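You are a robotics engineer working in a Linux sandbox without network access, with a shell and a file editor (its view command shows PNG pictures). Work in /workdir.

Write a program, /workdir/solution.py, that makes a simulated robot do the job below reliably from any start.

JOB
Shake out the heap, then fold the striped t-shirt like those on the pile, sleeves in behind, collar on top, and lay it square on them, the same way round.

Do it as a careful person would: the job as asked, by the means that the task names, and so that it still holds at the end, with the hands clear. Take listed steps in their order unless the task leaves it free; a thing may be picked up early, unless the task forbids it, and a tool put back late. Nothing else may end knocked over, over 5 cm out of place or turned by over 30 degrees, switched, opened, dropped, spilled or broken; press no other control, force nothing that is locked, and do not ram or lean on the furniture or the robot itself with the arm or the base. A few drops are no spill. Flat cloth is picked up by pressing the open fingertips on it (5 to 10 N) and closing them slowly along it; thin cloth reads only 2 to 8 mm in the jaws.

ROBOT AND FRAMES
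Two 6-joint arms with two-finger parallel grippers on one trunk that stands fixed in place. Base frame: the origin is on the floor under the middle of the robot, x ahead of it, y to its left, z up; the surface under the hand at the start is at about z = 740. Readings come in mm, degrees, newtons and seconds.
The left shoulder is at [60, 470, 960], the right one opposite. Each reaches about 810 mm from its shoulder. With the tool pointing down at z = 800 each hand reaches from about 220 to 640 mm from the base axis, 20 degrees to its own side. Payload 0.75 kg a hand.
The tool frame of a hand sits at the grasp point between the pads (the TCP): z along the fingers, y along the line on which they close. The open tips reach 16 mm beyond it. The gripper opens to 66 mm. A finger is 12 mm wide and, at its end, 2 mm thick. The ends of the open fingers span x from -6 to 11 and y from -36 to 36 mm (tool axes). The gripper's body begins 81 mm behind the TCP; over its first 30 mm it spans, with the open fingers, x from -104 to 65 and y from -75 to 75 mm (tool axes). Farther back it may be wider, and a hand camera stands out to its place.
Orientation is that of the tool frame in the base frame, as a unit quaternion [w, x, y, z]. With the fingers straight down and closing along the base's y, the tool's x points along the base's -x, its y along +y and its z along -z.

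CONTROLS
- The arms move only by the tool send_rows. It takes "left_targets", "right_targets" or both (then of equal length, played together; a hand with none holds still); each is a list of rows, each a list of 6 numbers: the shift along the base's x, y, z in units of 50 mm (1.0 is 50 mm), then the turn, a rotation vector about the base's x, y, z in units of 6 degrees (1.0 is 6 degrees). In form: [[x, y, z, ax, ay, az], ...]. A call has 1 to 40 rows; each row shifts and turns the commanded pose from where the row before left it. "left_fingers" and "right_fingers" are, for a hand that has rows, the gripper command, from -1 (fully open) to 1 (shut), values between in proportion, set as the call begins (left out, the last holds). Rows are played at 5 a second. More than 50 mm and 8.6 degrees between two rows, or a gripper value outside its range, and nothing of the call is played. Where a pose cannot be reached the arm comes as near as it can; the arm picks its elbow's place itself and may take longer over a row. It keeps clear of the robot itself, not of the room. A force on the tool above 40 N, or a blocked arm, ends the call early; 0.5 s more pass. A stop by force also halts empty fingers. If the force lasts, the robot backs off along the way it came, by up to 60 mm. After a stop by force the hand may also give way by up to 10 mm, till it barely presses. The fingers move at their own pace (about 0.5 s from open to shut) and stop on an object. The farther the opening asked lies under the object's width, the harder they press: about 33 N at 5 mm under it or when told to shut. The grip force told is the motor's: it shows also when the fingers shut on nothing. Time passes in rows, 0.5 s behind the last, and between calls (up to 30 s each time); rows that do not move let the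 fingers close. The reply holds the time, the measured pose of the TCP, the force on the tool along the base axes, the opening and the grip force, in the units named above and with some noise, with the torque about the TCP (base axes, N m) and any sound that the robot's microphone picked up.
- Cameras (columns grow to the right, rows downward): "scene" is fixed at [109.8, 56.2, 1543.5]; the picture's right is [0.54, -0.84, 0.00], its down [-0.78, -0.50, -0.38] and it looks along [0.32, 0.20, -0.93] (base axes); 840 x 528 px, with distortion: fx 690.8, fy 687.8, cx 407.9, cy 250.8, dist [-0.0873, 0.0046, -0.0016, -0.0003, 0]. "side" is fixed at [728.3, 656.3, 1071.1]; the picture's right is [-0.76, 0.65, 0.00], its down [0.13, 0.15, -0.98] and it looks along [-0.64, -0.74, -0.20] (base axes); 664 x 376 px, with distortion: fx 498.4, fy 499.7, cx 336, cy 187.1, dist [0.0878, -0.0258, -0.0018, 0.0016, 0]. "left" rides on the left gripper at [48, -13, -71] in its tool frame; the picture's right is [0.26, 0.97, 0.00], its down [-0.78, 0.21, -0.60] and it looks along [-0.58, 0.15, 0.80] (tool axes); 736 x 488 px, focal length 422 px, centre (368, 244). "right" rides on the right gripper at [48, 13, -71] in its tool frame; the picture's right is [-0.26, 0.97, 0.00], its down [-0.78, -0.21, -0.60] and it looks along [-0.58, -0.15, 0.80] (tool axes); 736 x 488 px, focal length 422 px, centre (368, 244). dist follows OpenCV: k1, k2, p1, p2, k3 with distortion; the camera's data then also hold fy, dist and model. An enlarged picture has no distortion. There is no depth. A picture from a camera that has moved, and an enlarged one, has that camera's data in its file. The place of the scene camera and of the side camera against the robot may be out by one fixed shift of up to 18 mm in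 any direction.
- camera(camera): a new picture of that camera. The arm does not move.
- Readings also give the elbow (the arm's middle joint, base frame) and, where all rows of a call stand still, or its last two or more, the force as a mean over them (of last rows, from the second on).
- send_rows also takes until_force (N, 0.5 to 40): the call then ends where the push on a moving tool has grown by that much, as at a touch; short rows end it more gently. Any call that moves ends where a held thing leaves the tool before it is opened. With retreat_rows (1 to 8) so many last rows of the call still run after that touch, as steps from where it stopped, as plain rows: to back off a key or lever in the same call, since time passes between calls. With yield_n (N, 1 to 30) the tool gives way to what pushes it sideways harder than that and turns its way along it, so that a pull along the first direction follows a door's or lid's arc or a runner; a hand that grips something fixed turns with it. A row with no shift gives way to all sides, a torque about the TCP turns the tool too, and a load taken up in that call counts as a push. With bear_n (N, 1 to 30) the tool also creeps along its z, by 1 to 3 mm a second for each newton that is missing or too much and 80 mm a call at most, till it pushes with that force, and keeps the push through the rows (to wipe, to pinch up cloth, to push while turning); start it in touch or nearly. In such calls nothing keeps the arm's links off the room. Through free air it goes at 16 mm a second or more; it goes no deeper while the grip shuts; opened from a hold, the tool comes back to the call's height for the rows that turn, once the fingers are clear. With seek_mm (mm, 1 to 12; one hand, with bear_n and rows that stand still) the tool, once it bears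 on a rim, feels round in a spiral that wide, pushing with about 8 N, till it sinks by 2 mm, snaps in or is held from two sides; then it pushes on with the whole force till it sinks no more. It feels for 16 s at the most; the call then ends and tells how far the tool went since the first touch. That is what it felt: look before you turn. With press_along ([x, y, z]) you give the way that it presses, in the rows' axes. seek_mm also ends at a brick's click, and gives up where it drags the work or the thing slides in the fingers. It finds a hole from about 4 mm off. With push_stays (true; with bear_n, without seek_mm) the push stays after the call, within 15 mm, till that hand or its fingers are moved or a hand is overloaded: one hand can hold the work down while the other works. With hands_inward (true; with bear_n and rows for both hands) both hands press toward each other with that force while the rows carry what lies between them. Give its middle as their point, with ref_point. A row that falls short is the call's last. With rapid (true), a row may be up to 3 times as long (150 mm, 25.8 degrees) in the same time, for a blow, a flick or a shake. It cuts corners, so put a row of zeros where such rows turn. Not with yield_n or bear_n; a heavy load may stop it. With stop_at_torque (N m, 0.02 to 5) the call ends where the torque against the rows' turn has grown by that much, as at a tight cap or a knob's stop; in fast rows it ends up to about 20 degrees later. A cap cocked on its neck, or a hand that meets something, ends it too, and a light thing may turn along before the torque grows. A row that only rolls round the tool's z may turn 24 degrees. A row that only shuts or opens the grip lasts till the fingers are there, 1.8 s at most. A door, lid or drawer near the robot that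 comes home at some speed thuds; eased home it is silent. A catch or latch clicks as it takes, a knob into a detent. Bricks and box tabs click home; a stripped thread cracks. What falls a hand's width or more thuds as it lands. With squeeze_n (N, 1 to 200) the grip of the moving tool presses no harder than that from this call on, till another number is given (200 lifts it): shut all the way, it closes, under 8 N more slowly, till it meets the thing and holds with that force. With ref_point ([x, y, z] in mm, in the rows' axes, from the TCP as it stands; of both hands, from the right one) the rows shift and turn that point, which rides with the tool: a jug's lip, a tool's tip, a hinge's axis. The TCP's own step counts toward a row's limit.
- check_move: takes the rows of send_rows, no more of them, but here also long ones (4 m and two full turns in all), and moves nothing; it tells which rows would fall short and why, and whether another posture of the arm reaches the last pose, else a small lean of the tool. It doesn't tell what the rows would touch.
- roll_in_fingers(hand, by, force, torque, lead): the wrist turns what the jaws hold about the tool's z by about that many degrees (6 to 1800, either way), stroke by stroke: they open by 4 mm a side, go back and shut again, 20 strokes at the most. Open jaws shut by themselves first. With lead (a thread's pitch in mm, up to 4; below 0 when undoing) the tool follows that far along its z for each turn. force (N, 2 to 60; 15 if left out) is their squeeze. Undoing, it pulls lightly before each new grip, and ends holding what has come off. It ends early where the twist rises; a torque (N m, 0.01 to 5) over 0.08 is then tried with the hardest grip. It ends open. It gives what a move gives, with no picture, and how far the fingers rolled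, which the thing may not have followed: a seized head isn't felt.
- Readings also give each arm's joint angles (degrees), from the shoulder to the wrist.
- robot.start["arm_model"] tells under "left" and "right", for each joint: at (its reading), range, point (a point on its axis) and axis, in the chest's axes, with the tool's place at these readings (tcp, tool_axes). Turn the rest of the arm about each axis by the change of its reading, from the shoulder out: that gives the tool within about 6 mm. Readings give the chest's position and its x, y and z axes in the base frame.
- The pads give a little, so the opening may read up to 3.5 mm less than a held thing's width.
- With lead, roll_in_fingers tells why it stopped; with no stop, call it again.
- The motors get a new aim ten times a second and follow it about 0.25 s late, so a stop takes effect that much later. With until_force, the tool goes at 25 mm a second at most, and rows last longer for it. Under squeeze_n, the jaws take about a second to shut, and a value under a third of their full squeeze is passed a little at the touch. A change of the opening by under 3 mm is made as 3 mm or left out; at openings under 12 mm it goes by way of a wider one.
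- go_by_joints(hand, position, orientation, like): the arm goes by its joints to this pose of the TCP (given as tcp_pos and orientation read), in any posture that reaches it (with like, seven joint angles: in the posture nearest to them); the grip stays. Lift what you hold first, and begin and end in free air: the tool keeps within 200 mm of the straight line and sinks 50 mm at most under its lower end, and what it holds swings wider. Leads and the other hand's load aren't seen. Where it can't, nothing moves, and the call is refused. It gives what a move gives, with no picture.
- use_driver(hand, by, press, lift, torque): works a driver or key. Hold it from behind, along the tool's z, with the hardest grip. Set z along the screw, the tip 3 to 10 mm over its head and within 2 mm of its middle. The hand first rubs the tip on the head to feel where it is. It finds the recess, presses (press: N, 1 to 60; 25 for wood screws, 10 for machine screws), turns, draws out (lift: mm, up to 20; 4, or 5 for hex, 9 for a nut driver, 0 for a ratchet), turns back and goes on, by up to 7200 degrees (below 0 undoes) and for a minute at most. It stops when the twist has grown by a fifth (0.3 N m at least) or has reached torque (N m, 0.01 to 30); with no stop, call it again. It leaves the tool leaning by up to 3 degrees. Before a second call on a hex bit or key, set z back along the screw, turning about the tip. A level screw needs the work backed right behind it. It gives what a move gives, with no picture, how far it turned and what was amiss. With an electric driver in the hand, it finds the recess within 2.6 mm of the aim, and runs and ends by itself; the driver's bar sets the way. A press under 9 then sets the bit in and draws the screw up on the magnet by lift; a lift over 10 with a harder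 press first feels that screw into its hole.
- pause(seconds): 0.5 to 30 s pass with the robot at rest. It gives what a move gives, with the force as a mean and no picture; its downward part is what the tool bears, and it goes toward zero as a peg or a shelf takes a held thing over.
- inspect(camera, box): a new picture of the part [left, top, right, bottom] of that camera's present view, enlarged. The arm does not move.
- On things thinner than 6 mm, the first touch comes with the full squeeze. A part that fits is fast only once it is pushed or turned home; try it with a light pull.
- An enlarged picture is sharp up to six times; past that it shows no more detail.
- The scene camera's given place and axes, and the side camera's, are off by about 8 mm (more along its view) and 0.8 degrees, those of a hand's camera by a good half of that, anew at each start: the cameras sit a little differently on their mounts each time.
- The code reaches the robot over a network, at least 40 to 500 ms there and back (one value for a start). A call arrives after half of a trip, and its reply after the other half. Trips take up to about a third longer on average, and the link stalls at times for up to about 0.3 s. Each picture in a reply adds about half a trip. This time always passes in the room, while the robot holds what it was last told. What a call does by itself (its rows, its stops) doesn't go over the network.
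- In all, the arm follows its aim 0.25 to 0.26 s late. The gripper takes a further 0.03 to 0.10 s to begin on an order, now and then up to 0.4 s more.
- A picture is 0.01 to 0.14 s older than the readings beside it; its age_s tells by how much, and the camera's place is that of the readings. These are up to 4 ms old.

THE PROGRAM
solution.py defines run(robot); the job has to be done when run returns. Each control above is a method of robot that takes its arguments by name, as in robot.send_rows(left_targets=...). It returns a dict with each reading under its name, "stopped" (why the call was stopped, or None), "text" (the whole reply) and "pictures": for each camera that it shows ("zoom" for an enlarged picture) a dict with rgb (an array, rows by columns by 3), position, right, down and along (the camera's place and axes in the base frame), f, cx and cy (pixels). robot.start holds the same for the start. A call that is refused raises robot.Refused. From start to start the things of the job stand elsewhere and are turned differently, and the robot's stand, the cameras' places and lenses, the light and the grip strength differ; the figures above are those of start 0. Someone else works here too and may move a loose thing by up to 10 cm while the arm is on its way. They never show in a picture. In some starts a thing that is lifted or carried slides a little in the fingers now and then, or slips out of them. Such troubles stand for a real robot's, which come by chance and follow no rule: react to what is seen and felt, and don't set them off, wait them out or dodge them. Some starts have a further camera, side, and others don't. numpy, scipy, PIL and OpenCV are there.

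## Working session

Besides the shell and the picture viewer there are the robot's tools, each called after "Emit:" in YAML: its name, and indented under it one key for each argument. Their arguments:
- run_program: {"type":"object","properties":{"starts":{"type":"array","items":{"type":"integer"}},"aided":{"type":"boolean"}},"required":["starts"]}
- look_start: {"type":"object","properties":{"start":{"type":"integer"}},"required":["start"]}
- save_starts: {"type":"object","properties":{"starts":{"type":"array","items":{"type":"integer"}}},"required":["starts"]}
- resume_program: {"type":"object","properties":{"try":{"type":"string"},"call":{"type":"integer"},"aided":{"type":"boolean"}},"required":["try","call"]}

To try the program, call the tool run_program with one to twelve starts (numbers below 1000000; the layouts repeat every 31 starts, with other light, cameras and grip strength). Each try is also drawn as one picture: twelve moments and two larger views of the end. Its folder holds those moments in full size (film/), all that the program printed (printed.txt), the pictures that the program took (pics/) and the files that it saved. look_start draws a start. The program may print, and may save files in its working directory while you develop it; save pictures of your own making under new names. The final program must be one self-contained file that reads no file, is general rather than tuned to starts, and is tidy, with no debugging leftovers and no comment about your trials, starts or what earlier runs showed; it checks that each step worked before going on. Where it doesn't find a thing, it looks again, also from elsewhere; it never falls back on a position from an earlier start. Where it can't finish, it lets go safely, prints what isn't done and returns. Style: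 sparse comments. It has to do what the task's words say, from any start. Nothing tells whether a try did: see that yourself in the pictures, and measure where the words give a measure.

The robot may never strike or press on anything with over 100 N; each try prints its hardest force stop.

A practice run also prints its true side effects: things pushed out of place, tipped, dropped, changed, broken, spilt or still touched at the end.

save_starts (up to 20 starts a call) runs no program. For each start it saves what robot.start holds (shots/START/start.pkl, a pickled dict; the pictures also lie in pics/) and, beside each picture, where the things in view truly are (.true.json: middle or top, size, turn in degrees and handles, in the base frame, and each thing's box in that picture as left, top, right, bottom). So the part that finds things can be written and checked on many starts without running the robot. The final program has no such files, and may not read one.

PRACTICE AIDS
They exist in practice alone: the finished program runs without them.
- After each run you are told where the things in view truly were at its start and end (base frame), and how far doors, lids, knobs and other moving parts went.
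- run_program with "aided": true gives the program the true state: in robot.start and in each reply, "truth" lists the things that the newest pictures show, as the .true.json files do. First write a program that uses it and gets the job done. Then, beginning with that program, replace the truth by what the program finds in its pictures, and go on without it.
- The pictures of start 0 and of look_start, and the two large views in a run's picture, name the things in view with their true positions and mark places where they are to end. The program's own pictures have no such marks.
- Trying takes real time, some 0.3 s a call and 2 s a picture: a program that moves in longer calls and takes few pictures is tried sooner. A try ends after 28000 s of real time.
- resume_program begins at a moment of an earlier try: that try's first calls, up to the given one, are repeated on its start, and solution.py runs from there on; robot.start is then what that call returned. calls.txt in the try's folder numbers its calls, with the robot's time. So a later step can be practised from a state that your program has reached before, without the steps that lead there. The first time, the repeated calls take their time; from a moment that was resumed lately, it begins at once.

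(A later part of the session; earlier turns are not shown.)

```bash
cd /workdir; sed -n 416,471p dev/task.py; cat dev/lie.py; cat dev/e14.py; cat dev/tab.py; cat dev/slv.py
```

```text
    def bundle(self, tag):
        view = self.look(PILE_TOP + 18)
        mask = view.largest(view.shirt, "folded shirt")
        points, top = SPOTS[mask], fit_top(view, mask)
        local = self.pile.local(points)
        low, high = local.min(axis=0) - 1, local.max(axis=0) + 1
        self.arms.say(tag)  #D
        try: self.picture('side')  #D
        except self.robot.Refused: pass  #D
        log('BUNDLE', self.pile, 'fit', self.pile.local(top.origin), round(top.angle - self.pile.angle), 'x', low[0].round(), high[0].round(), 'y', low[1].round(), high[1].round(), 'fill %.2f' % (len(points) * 4 / np.prod(high - low)))  #D
        return top

    def check_bundle(self):
        self.bundle('bundle')
        return True

    def put_pile_back(self):
        """Push the pile to where it stood, as seen from the same place as then."""
        home = self.pile_home
        for _ in range(3):
            self.move_pile(home, (15, 10))
            reckoned, seen = self.pile, self.see_pile(self.home_post)
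            if seen and np.linalg.norm(seen.origin - reckoned.origin) < 70:
                self.pile = Frame((seen.origin + reckoned.origin) / 2, reckoned.angle, PILE_TOP)
            else:
                self.find_pile()
            log('  back', home, 'reckoned', reckoned, 'seen', seen)  #D
            if np.linalg.norm(home.origin - self.pile.origin) < 30:
                self.arms.move(PARK)
                self.arms.say('end'); self.picture('scene')  #D
                return
        raise Trouble("the pile's board does not go where it is pushed")


def run(robot):
    job = Job(robot)
    try:
        job.attempt(job.make_room)
        job.attempt(job.shake_out)
        job.attempt(job.spread)
        for hand in HANDS:
            job.attempt(job.fold_side, hand)
        job.attempt(job.fetch_pile, tries=4)
        job.attempt(job.stack, tries=2)
        if not job.attempt(job.check_bundle, tries=1):
            print("Not done: the shirt is on the pile, but not square with its edges.")
    except Trouble as trouble:
        print(f"Not done: the shirt is not folded on the pile, as {trouble}.")
    except Exception:  #D
        import traceback; log(traceback.format_exc()); print('EXC', traceback.format_exc().split('\n')[-2])  #D
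    try:
        if job.pile_home:
            job.attempt(job.put_pile_back)
    except Trouble as trouble:
        print(f"Not done: the pile is not back in its place, as {trouble}.")
import sys,glob,json,cv2,numpy as np,os,re
W=os.getcwd(); os.chdir('/tmp'); exec(open(W+'/dev/core.py').read()+open(W+'/dev/vision.py').read()); os.chdir(W)
runs=sys.argv[1].split(','); tag=sys.argv[2]; tiles=[]
def nums(s): return np.array([float(x) for x in re.findall(r'-?\d+\.?\d*',s)])
for run in runs:
  for d in sorted(glob.glob(f'runs/{run}_*')):
    calls=[l.split() for l in open(d+'/calls.txt') if re.match(r'\s*\d+ ',l)]
    T=dict(zip([f for f in sorted(glob.glob(d+'/pics/*.png')) if '/000_' not in f],[float(c[1]) for c in calls if c[3]=='camera']))
    L=open(d+'/log.txt').read().split('\n'); ks=[i for i,l in enumerate(L) if l.startswith(tag+' ')]
    for k in ks[:1 if run=='026' else 3]:
        t=float(re.search(r't=([\d.]+)',L[k]).group(1)); f=[f for f in sorted(glob.glob(d+'/pics/*_scene.png')) if 0<=T.get(f,-9)-t+.01<3]
        if not f: continue
        f=f[0]; p={k_:np.array(v) for k_,v in json.load(open(f[:-4]+'.json')).items()}; p['rgb']=cv2.imread(f)[...,::-1]
        shift=nums([l for l in L if l.startswith('  shift')][-1]); pl=[l for l in L[:k] if l.startswith('  pile')][-1]
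        pile=nums(re.search(r'\(([^)]*@[^)]*)\)',pl).group(1)); pile=Frame(pile,pile[2],PILE_TOP)
        c=[nums(x) for x in re.findall(r'\[([^\]]*)\]',next(l for l in L[k:] if l.startswith('    hem')))]
        tr=re.search(r'\(\[(.*)\], (.*)\)',pl); tp=Frame(nums(tr.group(1)),float(tr.group(2))) if tr else pile
        v=View(p,PILE_TOP+18,shift); m=v.largest(v.shirt,'s',3000); pts=SPOTS[m]
        st=np.arange(30,90,8); sides=edges(pts,pile,st)
        seen=np.array([[v.shows(pile(x,y),5) if y==y else False for y in both+(10,-10)] for x,both in zip(st,sides)])
        S=np.where(seen,sides,np.nan)
        navy=morph(m&(v.light<-0.55)&(v.tint[...,0]<0.42)&(v.tint[...,1]>0.6),cv2.MORPH_OPEN,5); 
        loc=pile.local(SPOTS[navy]); loc=loc[loc[:,0]>20]
        cl=np.percentile(loc[:,1],[2,98]) if len(loc)>30 else np.array([np.nan]*2)
        print('%-13s'%d[5:],'L %4.0f R %4.0f'%(np.nanpercentile(S[:,0],75),np.nanpercentile(S[:,1],25)),seen.sum(0),'collar %4.0f w%4.0f n%4d'%(cl.mean(),cl[1]-cl[0],len(loc)),'end %4.0f'%pile.local(pts)[:,0].max(),'| true neck',tp.local(c[4]),'hem',tp.local(c[0])[1].round(),tp.local(c[1])[1].round())
        A,B=np.meshgrid(np.arange(150,-140,-1.5),np.arange(140,-140,-1.5),indexing='ij'); X=pile.origin+A[...,None]*pile.ahead+B[...,None]*pile.left
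        u,w,_=project(p,np.dstack([X[...,:2]-shift,X[...,0]*0+829])); im=cv2.remap(cv2.imread(f),u.astype('f4'),w.astype('f4'),cv2.INTER_LINEAR)
        im=np.clip(im*(215/max(1,np.percentile(im,97))),0,255).astype('u1')
        g=(((X[...,1]+620)/2).astype('f4'),((X[...,0]-176)/2).astype('f4')); nv=cv2.remap(navy.astype('u1'),*g,cv2.INTER_NEAREST)
        cv2.drawContours(im,cv2.findContours(nv,cv2.RETR_LIST,cv2.CHAIN_APPROX_NONE)[0],-1,(0,255,255),1)
        cv2.rectangle(im,(30,24),(156,176),(0,255,0),1); cv2.putText(im,d[5:].replace('_start',' '),(2,12),0,0.45,(0,0,0),1); tiles.append(im)
while len(tiles)%8: tiles.append(tiles[0]*0)
cv2.imwrite('view/m.jpg',np.vstack([np.hstack(tiles[i:i+8]) for i in range(0,len(tiles),8)]),[cv2.IMWRITE_JPEG_QUALITY,90])

COURSE = {
    'left': [(60, 70, 0), (185, 175, 0), (140, 150, 1), (55, 45, 1), (8, 18, 1)],
    'right': [(60, 70, 0), (165, 150, 0), (125, 130, 1), (55, 45, 1), (8, 18, 1)],
}


def fold(job, hand, course):
    arms, shirt, side, other = job.arms, job.shirt, SIDE[hand], HANDS[hand == "left"]
    spots = {hand: shirt(min(-41, 602 - shirt.origin[0]), 82 * side), other: shirt(max(-381, 264 - shirt.origin[0]), 80 * side)}
    grips = {h: level_grip(h, spots[h], shirt.angle) for h in HANDS}
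    job.pinch({h: (spots[h], grips[h]) for h in HANDS}, shirt(-210, 80 * side), opening=34)
    rots = [{h: tool(*grips[h]) for h in HANDS}, {h: leaned(tool(grips[h][0], min(grips[h][1], 0)), 22, shirt.angle - 90 * side) for h in HANDS}]
    for k, (inward, up, r) in enumerate(course):
        arms.move({h: (np.minimum(spots[h] - shirt.left * side * inward + UP * up, (610 - up / 5, np.inf, np.inf)), rots[r][h]) for h in HANDS}, step=30)
        arms.say(f'{hand}{k}')
        if k: job.spy('side')
    job.release(HANDS, 22)
    job.look(); arms.say('half')


def run(robot):
    job = Job(robot)
    job.shift = np.array([-10.0, 8.0])
    job.shirt = job.outline(318)[0]; job.arms.say('second')
    for hand in HANDS:
        fold(job, hand, COURSE[hand])
    job.outline(176); job.arms.say('strip')
"""tab.py run...: lateral offsets of hem corners / sleeves / neck against the hands during the stack step."""
import sys,glob,re,numpy as np
np.set_printoptions(suppress=True,precision=0,linewidth=220)
def nums(s): return np.array([float(x) for x in re.findall(r'-?\d+\.?\d*',s)])
def states(L):
    out=[]
    for i,l in enumerate(L):
        m=re.match(r'(\S+) t=',l)
        if not m: continue
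        a=[nums(x) for x in re.findall(r'\[([^\]]*)\]',l)]; w=[float(x) for x in re.findall(r' w([\d.]+)',l)]
        c=next((L[j] for j in (i+1,i+2) if j<len(L) and L[j].startswith('    hem')),None)
        c=c and [nums(x) for x in re.findall(r'\[([^\]]*)\]',c)]
        out.append((m.group(1),a[0],a[3],w,c))
    return out
for run in sys.argv[1:]:
  for d in sorted(glob.glob(f'runs/{run}_*')):
    try: L=open(d+'/log.txt').read().split('\n')
    except: continue
    S=states(L); k=[i for i,s in enumerate(S) if s[0]=='up']
    if not k: continue
    k=k[0]; B=[l for l in L if l.startswith('BUNDLE')]
    print(d[5:],B[0][7:] if B else '')
    for s in S[k-2:k+10]:
        tag,l,r,w,c=s
        if not c or tag in ("shut","bundle","pushed","up"): continue
        mid=(l+r)/2; u=(l-r); ang=np.degrees(np.arctan2(u[1],u[0]))-90; u2=u[:2]/np.linalg.norm(u[:2]); f=np.array([u2[1],-u2[0]])
        loc=lambda p:'%4.0f %4.0f %4.0f'%((p-mid)[:2]@f,(p-mid)[:2]@u2,(p-mid)[2])
        print('   %-6s ang%4.0f dz%4.0f gap%4.0f w%4.1f %4.1f | hem'%(tag,ang,u[2],np.linalg.norm(u[:2]),*w),loc(c[0]),'/',loc(c[1]),'| neck',loc(c[4]))
import sys,glob,re,numpy as np
sys.argv,runs=sys.argv[:1],sys.argv[1:]
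exec(open('dev/tab.py').read().split('for run in')[0])
for run in runs:
  for d in sorted(glob.glob(f'runs/{run}_*')):
    try: L=open(d+'/log.txt').read().split('\n')
    except: continue
    S=[s for s in states(L) if s[4]]; sec=[i for i,s in enumerate(S) if s[0]=='second']; H=[s for s in S if s[0]=='half']
    if not sec or len(H)<2: continue
    c=S[sec[-1]][4]; hm=(c[0]+c[1])/2; u=(c[4]-hm)[:2]; u/=np.linalg.norm(u); n=np.array([-u[1],u[0]]); N=c[4]
    loc=lambda p:((p-N)[:2]@u,(p-N)[:2]@n,p[2]-740)
    sl=sorted((2,3),key=lambda k:-loc(c[k])[1]); hs=sorted((0,1),key=lambda k:-loc(c[k])[1])
    f=lambda p,s:'%4.0f %4.0f %2.0f'%(loc(p)[0],loc(p)[1]*s,loc(p)[2])
    P=[s for s in S[sec[-1]:] if s[0]=='shut']
    print('%-13s'%d[5:],'L',f(c[sl[0]],1),'>',f(H[0][4][sl[0]],1),'>%4.0f'%loc(H[-1][4][sl[0]])[1],'| R',f(c[sl[1]],-1),'>',f(H[-1][4][sl[1]],-1),'| hem %4.0f>%4.0f %4.0f>%4.0f'%(loc(c[hs[0]])[1],loc(H[-1][4][hs[0]])[1],-loc(c[hs[1]])[1],-loc(H[-1][4][hs[1]])[1]),'| w',*[p[3] for p in P[:2]])
```

```bash
cd /workdir; cat dev/fake2.py; cat dev/show2.py; cat dev/spy.py; diff dev/task_026.py dev/task.py | head -150
```

```text
"""Kinematic dry run of the real task code with synthetic masks: reach, joint limits, gaps, push planning."""
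import pickle, json, sys, glob, numpy as np, importlib.util, os, cv2
from scipy.spatial.transform import Rotation as Rot
os.chdir('/tmp')
spec=importlib.util.spec_from_file_location('sol','/workdir/solution.py'); sol=importlib.util.module_from_spec(spec); spec.loader.exec_module(sol)
F=sol.Frame; qm=lambda q:Rot.from_quat([q[1],q[2],q[3],q[0]]).as_matrix()
O=np.array([(65,15),(20,75),(-20,75),(-104,10),(-104,-10),(-20,-75),(20,-75),(65,-15)],float)
O=np.concatenate([O+(np.roll(O,-1,0)-O)*f for f in (0,1/3,2/3)])
BOX=np.array([[x,y,z] for z in (-81,-111) for x,y in O]+[[0,0,z] for z in (16,-30,-160,-200)])
def rolls(h,tip,R):
    w=tip-R[:,2]*215.7-sol.shoulder(h); out,d=np.hypot(*w[:2]),min(605,np.linalg.norm(w))
    t=np.arctan2(out,w[2])-np.arccos(np.clip((305.9**2+d*d-300**2)/(2*305.9*d),-1,1)); r=sol.unit([w[0],w[1],0])
    f=sol.unit(w-305.9*(np.sin(t)*r+np.cos(t)*sol.UP)); n=np.cross(sol.UP,r); a=sol.unit(np.cross(f,R[:,2]))
    ang=lambda u,v,ax:np.degrees(np.arctan2(np.cross(u,v)@ax,u@v))
    return ang(n,a,f),ang(a,R[:,1],R[:,2]),np.degrees(np.arccos(f@R[:,2]))
def poly(pts):
    m=np.zeros(sol.SPOTS.shape[:2],'u1'); p=np.array(pts)[:,:2]; cv2.fillPoly(m,[np.stack([(p[:,1]+620)/2,(p[:,0]-176)/2],1).round().astype('i4')],1); return m>0
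rect=lambda f,a,b:[f(a*i,b*j) for i,j in((1,1),(1,-1),(-1,-1),(-1,1))]
class W: pass
class FV(sol.View):
    def __init__(s,pic,z,shift=0):
        s.shirt=poly(W.shirt if W.shirt is not None else rect(W.pile,112,98)); s.red=poly(rect(W.pile,114,94))&~s.shirt; s.green=poly([(406,W.tip),(300,W.tip-150),(520,W.tip-150)])
        s.inside=s.known=np.ones_like(s.red); s.light=s.red*0.
sol.View=FV
class R:
    class Refused(Exception): pass
    def __init__(s,n):
        s.start=pickle.load(open(f'/workdir/shots/{n}/start.pkl','rb')); T={}
        for k in (n,n+31):
            for f in glob.glob(f'/workdir/shots/{k}/pics/*.true.json'):
                for t in json.load(open(f))['things']: T[t['name']]=t
        p=T.get('t-shirt board',dict(centre=[380,430],yaw=-90)); W.pile=W.home=F(p['centre'],p['yaw']+90); W.tip=max(c[1] for c in T['green shorts']['corners']) if 'green shorts' in T else -285
        s.start['truth']=list(T.values()); h=T['striped t-shirt']; c=np.array(h['centre']); A,B=[np.array(q)+sol.unit(q-c)*12 for q in h['own_corners'][2:]]; n_=np.cross(sol.UP,sol.unit(B-A))
        W.shirt=[A,c+n_*85,B,c-n_*85]; s.st=dict(s.start); s.n=0; s.msgs=[]; s.pushes=0; s.rel=0; s.prev={}
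    def camera(s,camera): return dict(pictures={camera:None})
    def go_by_joints(s,**k): return s.st
    def send_rows(s,**k):
        st=dict(s.st); s.n+=1
        P={h:(np.array(st[h+'_tcp_pos']),qm(st[h+'_orientation'])) for h in sol.HANDS}
        n=max(len(k.get(h+'_targets',[])) for h in sol.HANDS); assert n<=40
        bad={}
        def note(key,val,lim,*info):
            if val<lim and (key not in bad or val<bad[key][0]): bad[key]=(round(val),*info)
        for i in range(n):
            for h in sol.HANDS:
                rows=k.get(h+'_targets')
                if not rows: continue
                r=np.array(rows[i]); lim=3 if k.get('rapid') else 1; p,Rm=P[h]
                assert np.linalg.norm(r[:3])<=lim+1e-6 and np.linalg.norm(r[3:])*6<=8.6*lim,r
                p=p+r[:3]*50; Rm=Rot.from_rotvec(r[3:]*6,degrees=True).as_matrix()@Rm; P[h]=p,Rm; tip=p+Rm[:,2]*16; at=(h[0],*[int(v) for v in tip],'lean',round(np.degrees(np.arccos(min(1,-Rm[2,2])))))
                note('margin',sol.margin(h,tip,Rm),8,*at); note('plate',sol.base_gap(tip,Rm),-1,*at); B=p+BOX[:48]@Rm.T; note('low',B[:,2].min(),756,*at)
                j5,j7,j6=rolls(h,tip,Rm); note('j7',175-abs(j7),6,*at); note('j5',120-abs(j5),0,*at); note('j6',j6,8,*at)
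                if s.pushes==0 or not W.pushing:
                    L=abs(W.pile.local(B))-(115,95); note('pile',np.maximum(L.max(1),B[:,2]-811).min(),4,*at)
            A,B=[p+BOX@Rm.T for p,Rm in P.values()]; note('gap',np.linalg.norm(A[:,None]-B,axis=2).min(),26)
        if bad: s.msgs.append((s.n,[f.function for f in __import__('inspect').stack()[2:7] if f.function not in('path','move','run','<module>')],bad))
        for h,(p,Rm) in P.items():
            q=Rot.from_matrix(Rm).as_quat(); st[h+'_tcp_pos']=list(p); st[h+'_orientation']=[q[3],*q[:3]]
            if h+'_fingers' in k: st[h+'_gripper_width']=max(4,(1-k[h+'_fingers'])*33)
        st['t']+=n*0.2+0.6; s.st=st; return st
W.pushing=False
pb=sol.Job.push_board
def clear(job,P0,a):
    if W.shirt is None or a[0]<0: return
    d=np.linalg.norm(sol.SPOTS[poly(W.shirt)][:,None]-np.array([P0(x,-160)[:2] for x in(-110,-50,0,50,110)]),axis=2).min()
    if d<25: job.robot.msgs.append(('near shirt',round(d)))
def push(self,*a,**k):
    self.robot.pushes+=1; W.pushing=True; P0=self.pile; pb(self,*a,**k); a=(a[0],*np.clip((a[1]*2.9,a[2]*3),-abs(a[0]),abs(a[0]))/(2.9,3)); clear(self,P0,a); f=self.pile or F(F(P0.origin,P0.angle+a[1]/2)(a[2],a[0]),P0.angle+a[1]); W.pushing=False; e=np.random.randn(3)*(3,3,2); W.pile=F(f.origin[:2]+e[:2],f.angle+e[2]); self.robot.track.append(W.pile)
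sol.Job.push_board=push
rl=sol.Job.release
def release(self,hands,opening):
    y=np.mean([self.arms.aim[h][0][1] for h in hands]); who=sys._getframe(1).f_code.co_name
    if who=='reroll': pass
    elif len(hands)==1: d=sys._getframe(1).f_locals['pull']; k=int(np.argmin([p[1] for p in W.shirt])); W.shirt=[p+d*(1 if i==k else .2) for i,p in enumerate(W.shirt)]
    elif who=='shake_out': W.shirt=[(250,y+155),(250,y-155),(480,y-160),(530,y-225),(530,y+225),(480,y+160)]
    elif who=='spread': W.y=y; W.sides={1:161,-1:161}; W.shirt=[(210,y+161),(210,y-161),(633,y-161),(633,y+161)]
    elif who=='fold_side': W.sides[1 if y>W.y else -1]=87; W.shirt=[(210,W.y+W.sides[1]),(210,W.y-W.sides[-1]),(633,W.y-W.sides[-1]),(633,W.y+W.sides[1])]
    elif who in('stack','s1','lay_on_pile'): W.shirt=None
    rl(self,hands,opening)
sol.Job.release=release
def wrapf(name,after):
    f=getattr(sol,name)
    def g(job,*a): f(job,*a); after(*a)
    setattr(sol,name,g)
def setp(x,y): W.shirt=rect(F((x,y),0),112,90)
if hasattr(sol,'peel'):
    wrapf('peel',lambda h,far,end,kind:setp(end+100,W.y)); wrapf('carry',lambda t,*a:setp(*t.origin[:2]))
if hasattr(sol,'s2'):
    wrapf('s2',lambda *a:setp(375,0)); wrapf('tuck',lambda *a:setp(360,0)); wrapf('carry',lambda G,s,t:setp(*t.origin[:2]))
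    sn=sol.snap
    def snap(job,tag):
        if tag=='far': W.shirt=rect(F((520,0),0),170,90)
        sn(job,tag)
    sol.snap=snap
for n in (map(int,sys.argv[1:]) if sys.argv[1:] else range(31)):
    r=R(n); r.track=[]; sol.run(r); print(n,'calls',r.n,'t',round(r.st['t']),W.home,r.track)
    for m in r.msgs: print('    ',*m)
"""show2.py run starts tags: scene picture nearest before each log tag, rectified and shift-corrected via calls order."""
import sys,glob,json,cv2,numpy as np,os,re
run,starts,tags=sys.argv[1],sys.argv[2].split(','),sys.argv[3].split(','); per=int(sys.argv[4]) if len(sys.argv)>4 else 1; SC=float(os.environ.get('SC',0.42))
def proj(p,X):
    d=X-p['position']; x=d@p['right']/(d@p['along']); y=d@p['down']/(d@p['along'])
    k=p.get('dist',np.zeros(5)); r2=x*x+y*y; f=1+k[0]*r2+k[1]*r2*r2
    return np.stack([(x*f+2*k[2]*x*y+k[3]*(r2+2*x*x))*p['f']+p['cx'],(y*f+k[2]*(r2+2*y*y)+2*k[3]*x*y)*p.get('fy',p['f'])+p['cy']],-1)
WIN={'heap':(260,-260,745),'first':(260,-260,745),'second':(230,-230,745),'half':(230,-230,745),'strip':(140,-140,750),'crossed':(150,-150,755),'moved':(150,-150,755),'again':(370,60,830),'far':(150,-150,755),'over':(150,-150,755),'placed':(370,60,830),'bundle':(370,60,830),'rolled1':(370,60,830),'rolled2':(370,60,830),'end':(620,260,830)}
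rows=[]
for s in starts:
    d=f'runs/{run}_start{s}'; calls=[l.split() for l in open(d+'/calls.txt') if re.match(r'\s*\d+ ',l)]; T=dict(zip([f for f in sorted(glob.glob(d+'/pics/*.png')) if '/000_' not in f],[float(c[1]) for c in calls if c[3]=='camera']))
    L=open(d+'/log.txt').read().split('\n'); ims=[]
    for tag in tags:
        tag,_,cam=tag.partition(':'); cam=cam or 'scene'; y0,y1,z=WIN[tag]; h=int(520*SC); w=int((y0-y1)*SC); x0,x1=690,170
        if z>800: w=int(h*(y0-y1)/350); x0,x1=530,180
        if z==755: w=int(h*300/370); x0,x1=580,210
        if cam!='scene': w=h
        ts=[float(re.search(r't=([\d.]+)',l).group(1)) for l in L if l.startswith(tag+' ')]
        fs=[f for f in sorted(glob.glob(d+f'/pics/*_{cam}.png')) if ts and 0<=T.get(f,-9)-ts[-1]+.01<3]
        if not fs: ims.append(np.zeros((h,w,3),'u1')); continue
        f=fs[0]; im=cv2.imread(f); p={k:np.array(v) for k,v in json.load(open(f[:-4]+'.json')).items()}
        if cam=='scene':
            X,Y=np.meshgrid(np.linspace(x0,x1,h),np.linspace(y0,y1,w),indexing='ij'); uv=proj(p,np.stack([X,Y,X*0+z],-1)).astype('f4'); im=cv2.remap(im,uv[...,0],uv[...,1],cv2.INTER_AREA)
        else:
            hsv=cv2.cvtColor(im,cv2.COLOR_BGR2HSV); m=cv2.erode(((hsv[...,0]>85)&(hsv[...,0]<115)&(hsv[...,1]>60)&(hsv[...,2]>50)).astype('u1'),np.ones((3,3)))
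            y,x=np.nonzero(m); im=cv2.resize(cv2.getRectSubPix(im,(260,260),(float(np.median(x)),float(np.median(y))) if len(x) else (300,200)),(w,h),interpolation=cv2.INTER_AREA)
        im=np.clip(im*(215/max(1,np.percentile(im,97))),0,255).astype('u1')
        if not ims: cv2.putText(im,s,(2,14),0,0.5,(0,0,0),3);cv2.putText(im,s,(2,14),0,0.5,(255,255,255),1)
        ims.append(im)
    rows.append(np.pad(np.hstack(ims),((0,2),(0,4),(0,0))))
while len(rows)%per: rows.append(rows[0]*0)
cv2.imwrite('view/m.jpg',np.vstack([np.hstack(rows[i:i+per]) for i in range(0,len(rows),per)]),[cv2.IMWRITE_JPEG_QUALITY,88])
"""spy.py run starts tag:cam[:n],... : raw pictures taken right after log tags."""
import sys,glob,json,cv2,numpy as np,os,re
run,starts,tags=sys.argv[1],sys.argv[2].split(','),sys.argv[3].split(','); H=int(os.environ.get('H',210))
rows=[]
for s in starts:
    d=f'runs/{run}_start{s}'; calls=[l.split() for l in open(d+'/calls.txt') if re.match(r'\s*\d+ ',l)]
    T=dict(zip([f for f in sorted(glob.glob(d+'/pics/*.png')) if '/000_' not in f],[float(c[1]) for c in calls if c[3]=='camera']))
    L=open(d+'/log.txt').read().split('\n'); ims=[]
    for tag in tags:
        tag,cam,*n=tag.split(':'); n=int(n[0]) if n else 0
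        ts=[float(re.search(r't=([\d.]+)',l).group(1)) for l in L if l.startswith(tag+' ')]
        fs=[f for f in sorted(glob.glob(d+f'/pics/*_{cam}.png')) if len(ts)>n and 0<=T.get(f,-9)-ts[n]+.01<4]
        im=cv2.imread(fs[0]) if fs else np.zeros((H,H,3),'u1')
        if fs and cam in('scene','side'):
            p={k:np.array(v) for k,v in json.load(open(fs[0][:-4]+'.json')).items()}
            c=np.array(eval(os.environ.get('C','(400,220,900)')))-p['position']; z=c@p['along']; u=c@p['right']/z*p['f']+p['cx']; v=c@p['down']/z*p['f']+p['cy']; r=int(float(os.environ.get('R',420))/z*p['f'])
            im=cv2.getRectSubPix(cv2.copyMakeBorder(im,1,1,1,1,cv2.BORDER_CONSTANT),(r,r),(float(u),float(v)))
        im=cv2.resize(im,(int(im.shape[1]*H/im.shape[0]),H),interpolation=cv2.INTER_AREA)
        im=np.clip(im*(225/max(1,np.percentile(im,98))),0,255).astype('u1')
        if not ims: cv2.putText(im,s,(2,14),0,0.5,(0,0,0),3);cv2.putText(im,s,(2,14),0,0.5,(255,255,255),1)
        ims.append(im)
    rows.append(np.hstack(ims))
w=max(r.shape[1] for r in rows)
cv2.imwrite('view/m.jpg',np.vstack([np.pad(r,((0,2),(0,w-r.shape[1]),(0,0))) for r in rows]),[cv2.IMWRITE_JPEG_QUALITY,88])
4a5
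> RUN_PER_DEGREE = 3.3
68a70
>     def spy(self, *cameras): [self.picture(c) for c in cameras]  #D
118c120
<             self.arms.say('press')  #D
---
>             self.arms.say('press'); wanted > 4 and self.spy(*HANDS)  #D
120c122
<             self.arms.say('shut')  #D
---
>             self.arms.say('shut'); wanted > 4 and self.spy('scene', *HANDS)  #D
171a174
>         turn, drift = np.clip((turn * 2.9, drift * 3), -abs(travel), abs(travel)) / (2.9, 3)
188,189c191,192
<         course = [at(0, 45)] * 4 + [at(part) for part in np.linspace(0, 1, 5)] + [at(1, -5)]
<         arms.path(course, step=18, bear_n=1.5, press_along=[0, 0, -1])
---
>         course = [at(0, 45)] * 7 + [dict(at(0, 21), step=8)] + [at(part) for part in np.linspace(0, 1, 5)] + [at(1, -5)]
>         arms.path(course, step=18, bear_n=1, press_along=[0, 0, -1])
196a200,206
>     def way_to(self, goal):
>         """How far left, round and ahead the pile has to go."""
>         pile = self.pile or self.find_pile()
>         turn = wrap(goal.angle - pile.angle)
>         drift, travel = Frame(pile.origin, pile.angle + turn / 2).local(goal.origin)
>         return travel, turn, drift
> 
200,202c210
<             pile = self.pile or self.find_pile()
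<             turn = wrap(goal.angle - pile.angle)
<             drift, travel = Frame(pile.origin, pile.angle + turn / 2).local(goal.origin)
---
>             travel, turn, drift = self.way_to(goal)
205c213
<             needed, detour = 3.3 * abs(turn), 3 * abs(drift) - abs(travel)
---
>             needed, detour = RUN_PER_DEGREE * abs(turn), 3 * abs(drift) - abs(travel)
209,213c217,218
<                 if abs(pile.angle) > abs(goal.angle):
<                     drift, travel = 0.0, np.sign(travel) * needed
<                 else:
<                     via = Frame(goal.origin, goal.angle - turn / 2)(0, -np.sign(travel) * needed)
<                     turn, (drift, travel) = 0.0, pile.local(via)
---
>                 via = Frame(goal.origin, goal.angle - turn / 2)(0, -np.sign(travel) * needed)
>                 turn, (drift, travel) = 0.0, self.pile.local(via)
216,217c221
<             turn = np.clip(turn, -abs(travel) / 2.9, abs(travel) / 2.9)
<             self.push_board(travel, turn, np.clip(drift, -0.33 * abs(travel), 0.33 * abs(travel)))
---
>             self.push_board(travel, turn, drift)
221,225c225,232
<         view = self.look(PILE_TOP - 5)
<         if free_band(view)[1] < 245 or not view.shows(np.array([360.0, 245.0]), 50):
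<             pile = self.find_pile()
<             if pile.origin[1] < 365:
<                 self.move_pile(Frame((pile.origin[0], 385), 0), (45, 25))
---
>         """Push the pile clear of the shirt, to a place from which it can be pushed straight in again."""
>         for _ in range(3):
>             x, y = self.find_pile().origin[:2]
>             if y > 350 and x - 360 < 0.3 * (y - 215):
>                 return
>             travel = max(385 - y, (x - 345 - 0.3 * (y - 215)) / 0.6)
>             self.push_board(*self.way_to(Frame((max(x - 0.3 * travel, min(x, 345)), y + travel), 0)))
>         raise Trouble("the pile's board does not go where it is pushed")
250c257
<             ends, middle, (right, left) = self.sleeve_ends()
---
>             ends["right"], middle = ends["right"] + pull, middle + pull / 4
337,338c344,345
<         spots = {hand: shirt(min(-41, 602 - shirt.origin[0]), 82 * side),
<                  other: shirt(max(-381, 264 - shirt.origin[0]), 80 * side)}
---
>         spots = {hand: shirt(min(-41, 602 - shirt.origin[0]), 80 * side),
>                  other: shirt(max(-381, 264 - shirt.origin[0]), 76 * side)}
362c369
<         """Bring the pile beside the folded strip, where both hands reach it."""
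---
>         """Bring the pile beside the folded strip, where both hands reach it; the last push is a short, exact one."""
365,366c372,383
<         beside = points[points[:, 0] < 490, 1].max() + 126
<         self.move_pile(Frame((np.clip(self.find_pile().origin[0], 338, 345), beside), 1), (16, 9))
---
>         goal = Frame((340, points[points[:, 0] < 490, 1].max() + 126), 1)
>         for _ in range(5):
>             self.find_pile()
>             travel, turn, drift = self.way_to(goal)
>             if travel > -28:
>                 return
>             if abs(turn) > 8 and travel < -RUN_PER_DEGREE * abs(turn) - 100:
>                 travel, drift = -RUN_PER_DEGREE * abs(turn), 0.0
>             elif travel < -150:
>                 travel += 65
>             self.push_board(travel, turn, drift)
>         raise Trouble("the pile's board does not go where it is pushed")
373,376d389
<     def pinch_across(self, line):
<         grips = {"left": (line(0, 54), (line.angle + 90, -5)), "right": (line(0, -54), (line.angle - 90, -28))}
<         self.pinch(grips, opening=62, wanted=5.0)
< 
378,381c391,394
<         """Lower the hanging shirt at the pile's far end and draw its fold to the near end."""
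<         self.check_hold()
<         self.arms.move(self.hang_over(self.pile, 115, 255), step=35)
<         self.arms.say('over')  #D
---
>         """Lower the hanging shirt at the pile's far end and draw its fold to the near end, keeping the hands level."""
>         arms = self.arms
>         arms.path([self.hang_over(self.pile, 115, up) for up in (280, 234)], step=35)
>         arms.say('over')  #D
383,387c396,400
<         course = ((115, 205), (7, 88), (-53, 45, 54, -95, 36), (-91, 22, 57, -85, 30))
<         self.arms.path([self.hang_over(self.pile, *spot) for spot in course], step=35)
<         self.arms.say('placed'); self.picture('scene')  #D
<         self.stacked = True
<         self.release(HANDS, 26)
---
>         for leg in ([(115, 208)], [(7, 88)], [(-53, 45, 54, -95, 36), (-91, 22, 57, -85, 30)]):
>             lag = {h: UP * (arms.pose(h)[0] - arms.aim[h][0])[2] for h in HANDS}
>             arms.path([{h: (tip - lag[h], rot) for h, (tip, rot) in self.hang_over(self.pile, *spot).items()}
>                        for spot in leg], step=35)
>             arms.say({115: 'touch', 7: 'mid', -53: 'placed'}[leg[0][0]]); self.spy('scene', *HANDS)  #D
393,394c406,409
<         self.pinch_across(middle)
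<         self.arms.path([self.hang_over(middle, 30, 70, 54, -90, 20), self.hang_over(middle, 50, 325)], step=35)
---
>         grips = {"left": (middle(0, 54), (middle.angle + 90, -5)), "right": (middle(0, -54), (middle.angle - 90, -28))}
>         self.arms.path([{h: (p + UP * up, tool(*g)) for h, (p, g) in grips.items()} for up in (130, 45)], opening=62); self.arms.say('hover'); self.spy(*HANDS)  #D
>         self.pinch(grips, opening=62, hover=45, wanted=5.0)
>         self.arms.path([self.hang_over(middle, 30, 70, 54, -90, 20), self.hang_over(middle, 50, 335)], step=35)
395a411
>         self.check_hold()
396a413,415
>         self.arms.path([self.hang_over(self.pile, *spot) for spot in ((-53, 55, 54, -95, 36), (20, 130), (100, 260))], step=35); self.lay_on_pile()  #D
>         self.stacked = True
>         self.release(HANDS, 26)
410,418d428
<     def lay_again(self, top):
<         """Take the folded shirt by its fold, lift it and lay it down anew."""
<         fold = Frame(top(-88), top.angle, PILE_TOP + 9)
<         self.pinch_across(fold)
<         self.arms.path([self.hang_over(fold, 35, 40, 54, -90, 25), self.hang_over(fold, 100, 110),
<                         self.hang_over(fold, 175, 250)], step=35)
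<         self.arms.say('up')  #D
<         self.lay_on_pile()
< 
420,421c430
<         self.lay_again(self.bundle('bundle'))
```

```bash
cd /workdir; python3 dev/tab.py 027 | cut -c1-120; grep -h -E "^(over|touch|mid|placed) " runs/027_start{29,33,34}/log.txt | sed -E 's/ F\[[^]]*\]//g; s/real=[0-9]+//' | head -30
```

```text
027_start125 (331,216 @-3.6) fit [-13.   8.] 7 x -126.0 114.0 y -90.0 103.0 fill 0.83
   press  ang   0 dz   0 gap 102 w62.1 61.4 | hem -188  -14   -5 / -197  -12   -4 | neck  211  -20   -4
   over   ang  -4 dz   1 gap  91 w 6.2  6.0 | hem  -15    3 -164 /  -20    2 -174 | neck   46   44 -184
   touch  ang  -5 dz   4 gap  92 w 6.2  6.0 | hem  -14    2 -163 /  -19    3 -174 | neck   43   46 -183
   mid    ang  -4 dz  13 gap  95 w 6.2  6.0 | hem   74   10  -78 /   78    3  -72 | neck  128   26 -124
   placed ang  -5 dz -12 gap 114 w 6.2  6.0 | hem  131    7  -28 /  132   -1  -15 | neck  187   23  -32
   over   ang  -4 dz  12 gap  94 w 6.2  6.0 | hem  -24  -11 -158 /   -4  -15 -182 | neck   34   23 -187
   touch  ang  -4 dz   1 gap  93 w 6.2  6.0 | hem  -23  -17 -160 /    5  -16 -176 | neck   23   24 -194
   mid    ang  -5 dz   8 gap 101 w 6.2  6.0 | hem   72    0  -73 /   99  -15  -70 | neck  124   26 -129
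   placed ang  -5 dz -14 gap 116 w 6.2  6.0 | hem  128   -2  -29 /  146  -29  -21 | neck  192   24  -33
027_start136 (346,253 @1.0) fit [-11.   1.] -1 x -123.0 106.0 y -99.0 110.0 fill 0.84
   press  ang   1 dz  -2 gap 109 w62.1 61.9 | hem -205   29    4 / -204  -46   -2 | neck  213   -8   12
   over   ang  -1 dz  -4 gap  90 w 7.8  6.5 | hem   -2   13 -171 /    1  -45 -185 | neck   68   24 -175
   touch  ang  -1 dz   3 gap  92 w 7.8  6.5 | hem   -1   21 -168 /    2  -35 -190 | neck   69   37 -172
   mid    ang   1 dz  -6 gap  97 w 7.8  6.5 | hem   82   27  -82 /   90  -61  -79 | neck  128    9 -130
   placed ang   0 dz   2 gap 115 w 7.5  6.5 | hem  140    9   -7 /  129  -73    3 | neck  193   -5  -18
   over   ang   1 dz   4 gap  92 w 7.5  6.5 | hem   -7   20 -169 /   12  -60 -185 | neck   42   12 -183
   touch  ang  -1 dz  -3 gap  95 w 7.5  6.5 | hem   -8   17 -174 /   13  -60 -182 | neck   47    6 -184
   mid    ang  -1 dz  -7 gap 100 w 7.5  6.5 | hem   92   26  -78 /  103  -76  -72 | neck  125    3 -130
   placed ang  -1 dz   1 gap 116 w 7.5  6.5 | hem  143   19   -8 /  129  -81   10 | neck  191   -4  -20
027_start139 (345,226 @0.7) fit [10.  7.] -5 x -102.0 120.0 y -102.0 102.0 fill 0.82
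   press  ang  -2 dz  -1 gap 106 w61.9 62.2 | hem -196   22    6 / -210  -34    2 | neck  200   -1    4
   over   ang   0 dz   4 gap  95 w 5.8  3.7 | hem  -17   20 -166 /    1  -36 -192 | neck   61    2 -182
   touch  ang   0 dz   1 gap  95 w 5.8  3.7 | hem  -20   16 -166 /    2  -40 -192 | neck   56   -4 -184
   mid    ang   2 dz  -8 gap  99 w 5.8  3.7 | hem   75   15  -86 /   98  -59 -106 | neck  120   -2 -139
   placed ang   1 dz   7 gap 119 w 5.4  3.7 | hem  145   20  -14 /  172  -64  -16 | neck  188   -5  -14
   over   ang   1 dz   7 gap  95 w 5.4  3.7 | hem  -12   16 -164 /    1  -51 -196 | neck   38  -10 -184
   touch  ang   0 dz   4 gap  95 w 5.4  3.7 | hem  -14   12 -165 /    6  -58 -194 | neck   34  -14 -185
   mid    ang   2 dz  -4 gap  99 w 5.4  3.7 | hem   86   15  -83 /   93  -76 -102 | neck  117   -7 -139
   placed ang   1 dz  -4 gap 118 w 5.4  3.7 | hem  156   23  -14 /  156  -73  -16 | neck  190   -5  -17
027_start34 (381,216 @-8.6) fit [-8. 19.] 7 x -75.0 113.0 y -81.0 90.0 fill 0.50
   press  ang  -6 dz   0 gap 100 w62.4 62.1 | hem -213    2   -2 / -201  -33   -2 | neck  205    1   -5
   over   ang -10 dz   0 gap  93 w 7.4  6.7 | hem  -30   12 -191 /    3  -33 -174 | neck   60  -41 -180
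   touch  ang  -9 dz   3 gap  93 w 7.4  6.7 | hem  -28   12 -192 /    5  -32 -176 | neck   59  -32 -182
   mid    ang  -7 dz  -6 gap  97 w 7.4  6.7 | hem   80    4  -92 /   79  -54  -88 | neck  135   -9 -131
   placed ang  -6 dz   6 gap 116 w 7.4  6.7 | hem  146   -3    5 /  128  -57   -2 | neck  171    4  -18
   over   ang -10 dz  12 gap  94 w 7.0  6.7 | hem  -13  -15 -185 /   -4  -59 -181 | neck   54  -21 -186
   touch  ang -10 dz  -1 gap  95 w 7.0  6.7 | hem   -8  -18 -192 /   -6  -63 -176 | neck   56  -45 -180
   mid    ang  -7 dz -18 gap  98 w 7.0  6.7 | hem   97  -23  -82 /   87  -80  -84 | neck  116  -37 -120
   placed ang  -6 dz   5 gap 116 w 7.0  6.4 | hem  148   -7   -4 /  146  -52  -10 | neck  166   -2  -22
027_start61 (312,217 @3.4) fit [-11.  -4.] -3 x -122.0 107.0 y -104.0 92.0 fill 0.84
   press  ang  -8 dz   4 gap 105 w 7.3 65.8 | hem -183   19   -2 / -164  -17   10 | neck  196   26   -3
   over   ang   4 dz -11 gap  93 w 6.7  4.5 | hem  -39  -24 -176 /   -5  -22 -142 | neck   47    9 -186
   touch  ang   4 dz   6 gap  92 w 6.7  4.5 | hem  -55    6 -170 /  -25  -13 -149 | neck   22   19 -181
   mid    ang   5 dz  23 gap  99 w 6.7  4.5 | hem   38   28  -72 /   54  -10  -70 | neck  120   31  -72
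   placed ang   6 dz  -9 gap 119 w 6.7  4.5 | hem  117   33  -22 /  118  -18  -22 | neck  179   24  -26
   over   ang   5 dz   0 gap  93 w 6.7  4.2 | hem  -24  -10 -168 /   -9  -33 -150 | neck   32   -7 -184
   touch  ang   4 dz  -6 gap  94 w 6.7  4.2 | hem  -24   -9 -170 /  -13  -29 -148 | neck   34   -4 -186
   mid    ang   5 dz  22 gap  98 w 6.7  4.2 | hem   70   27  -70 /   64  -12  -68 | neck  130   20  -83
   placed ang   4 dz  -7 gap 119 w 6.7  4.2 | hem  129   33  -20 /  134  -17  -24 | neck  183   15  -24
over t=232.0  l:[ 502.  246. 1032.] e[  1.  -1. -13.] w7.4 r:[ 486.  154. 1032.] e[ -1.   3. -13.] w6.7
touch t=233.2  l:[ 501.  246. 1021.] e[ -0.  -0. -11.] w7.4 r:[ 486.  154. 1018.] e[ -2.   3. -14.] w6.7
mid t=235.2  l:[394. 264. 902.] e[-1.  2. -9.] w7.4 r:[382. 168. 908.] e[ 1.  1. -4.] w6.7
placed t=237.3  l:[297. 285. 836.] e[-3. -1. -6.] w7.4 r:[284. 170. 830.] e[ 1. -3. -7.] w6.7
over t=242.0  l:[ 500.  246. 1040.] e[-1. -0. -5.] w7.0 r:[ 483.  154. 1028.] e[ -4.   2. -17.] w6.7
touch t=243.4  l:[ 500.  246. 1022.] e[-2. -0. -3.] w7.0 r:[ 484.  152. 1023.] e[ -3.   1. -14.] w6.7
mid t=245.4  l:[393. 263. 888.] e[ -2.   1. -14.] w7.0 r:[381. 166. 906.] e[ 1. -2. -7.] w6.7
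placed t=247.5  l:[297. 285. 837.] e[ -2.  -1. -10.] w7.0 r:[284. 170. 832.] e[ 1. -4. -8.] w6.4grep: runs/027_start29/log.txt: No such file or directory
```

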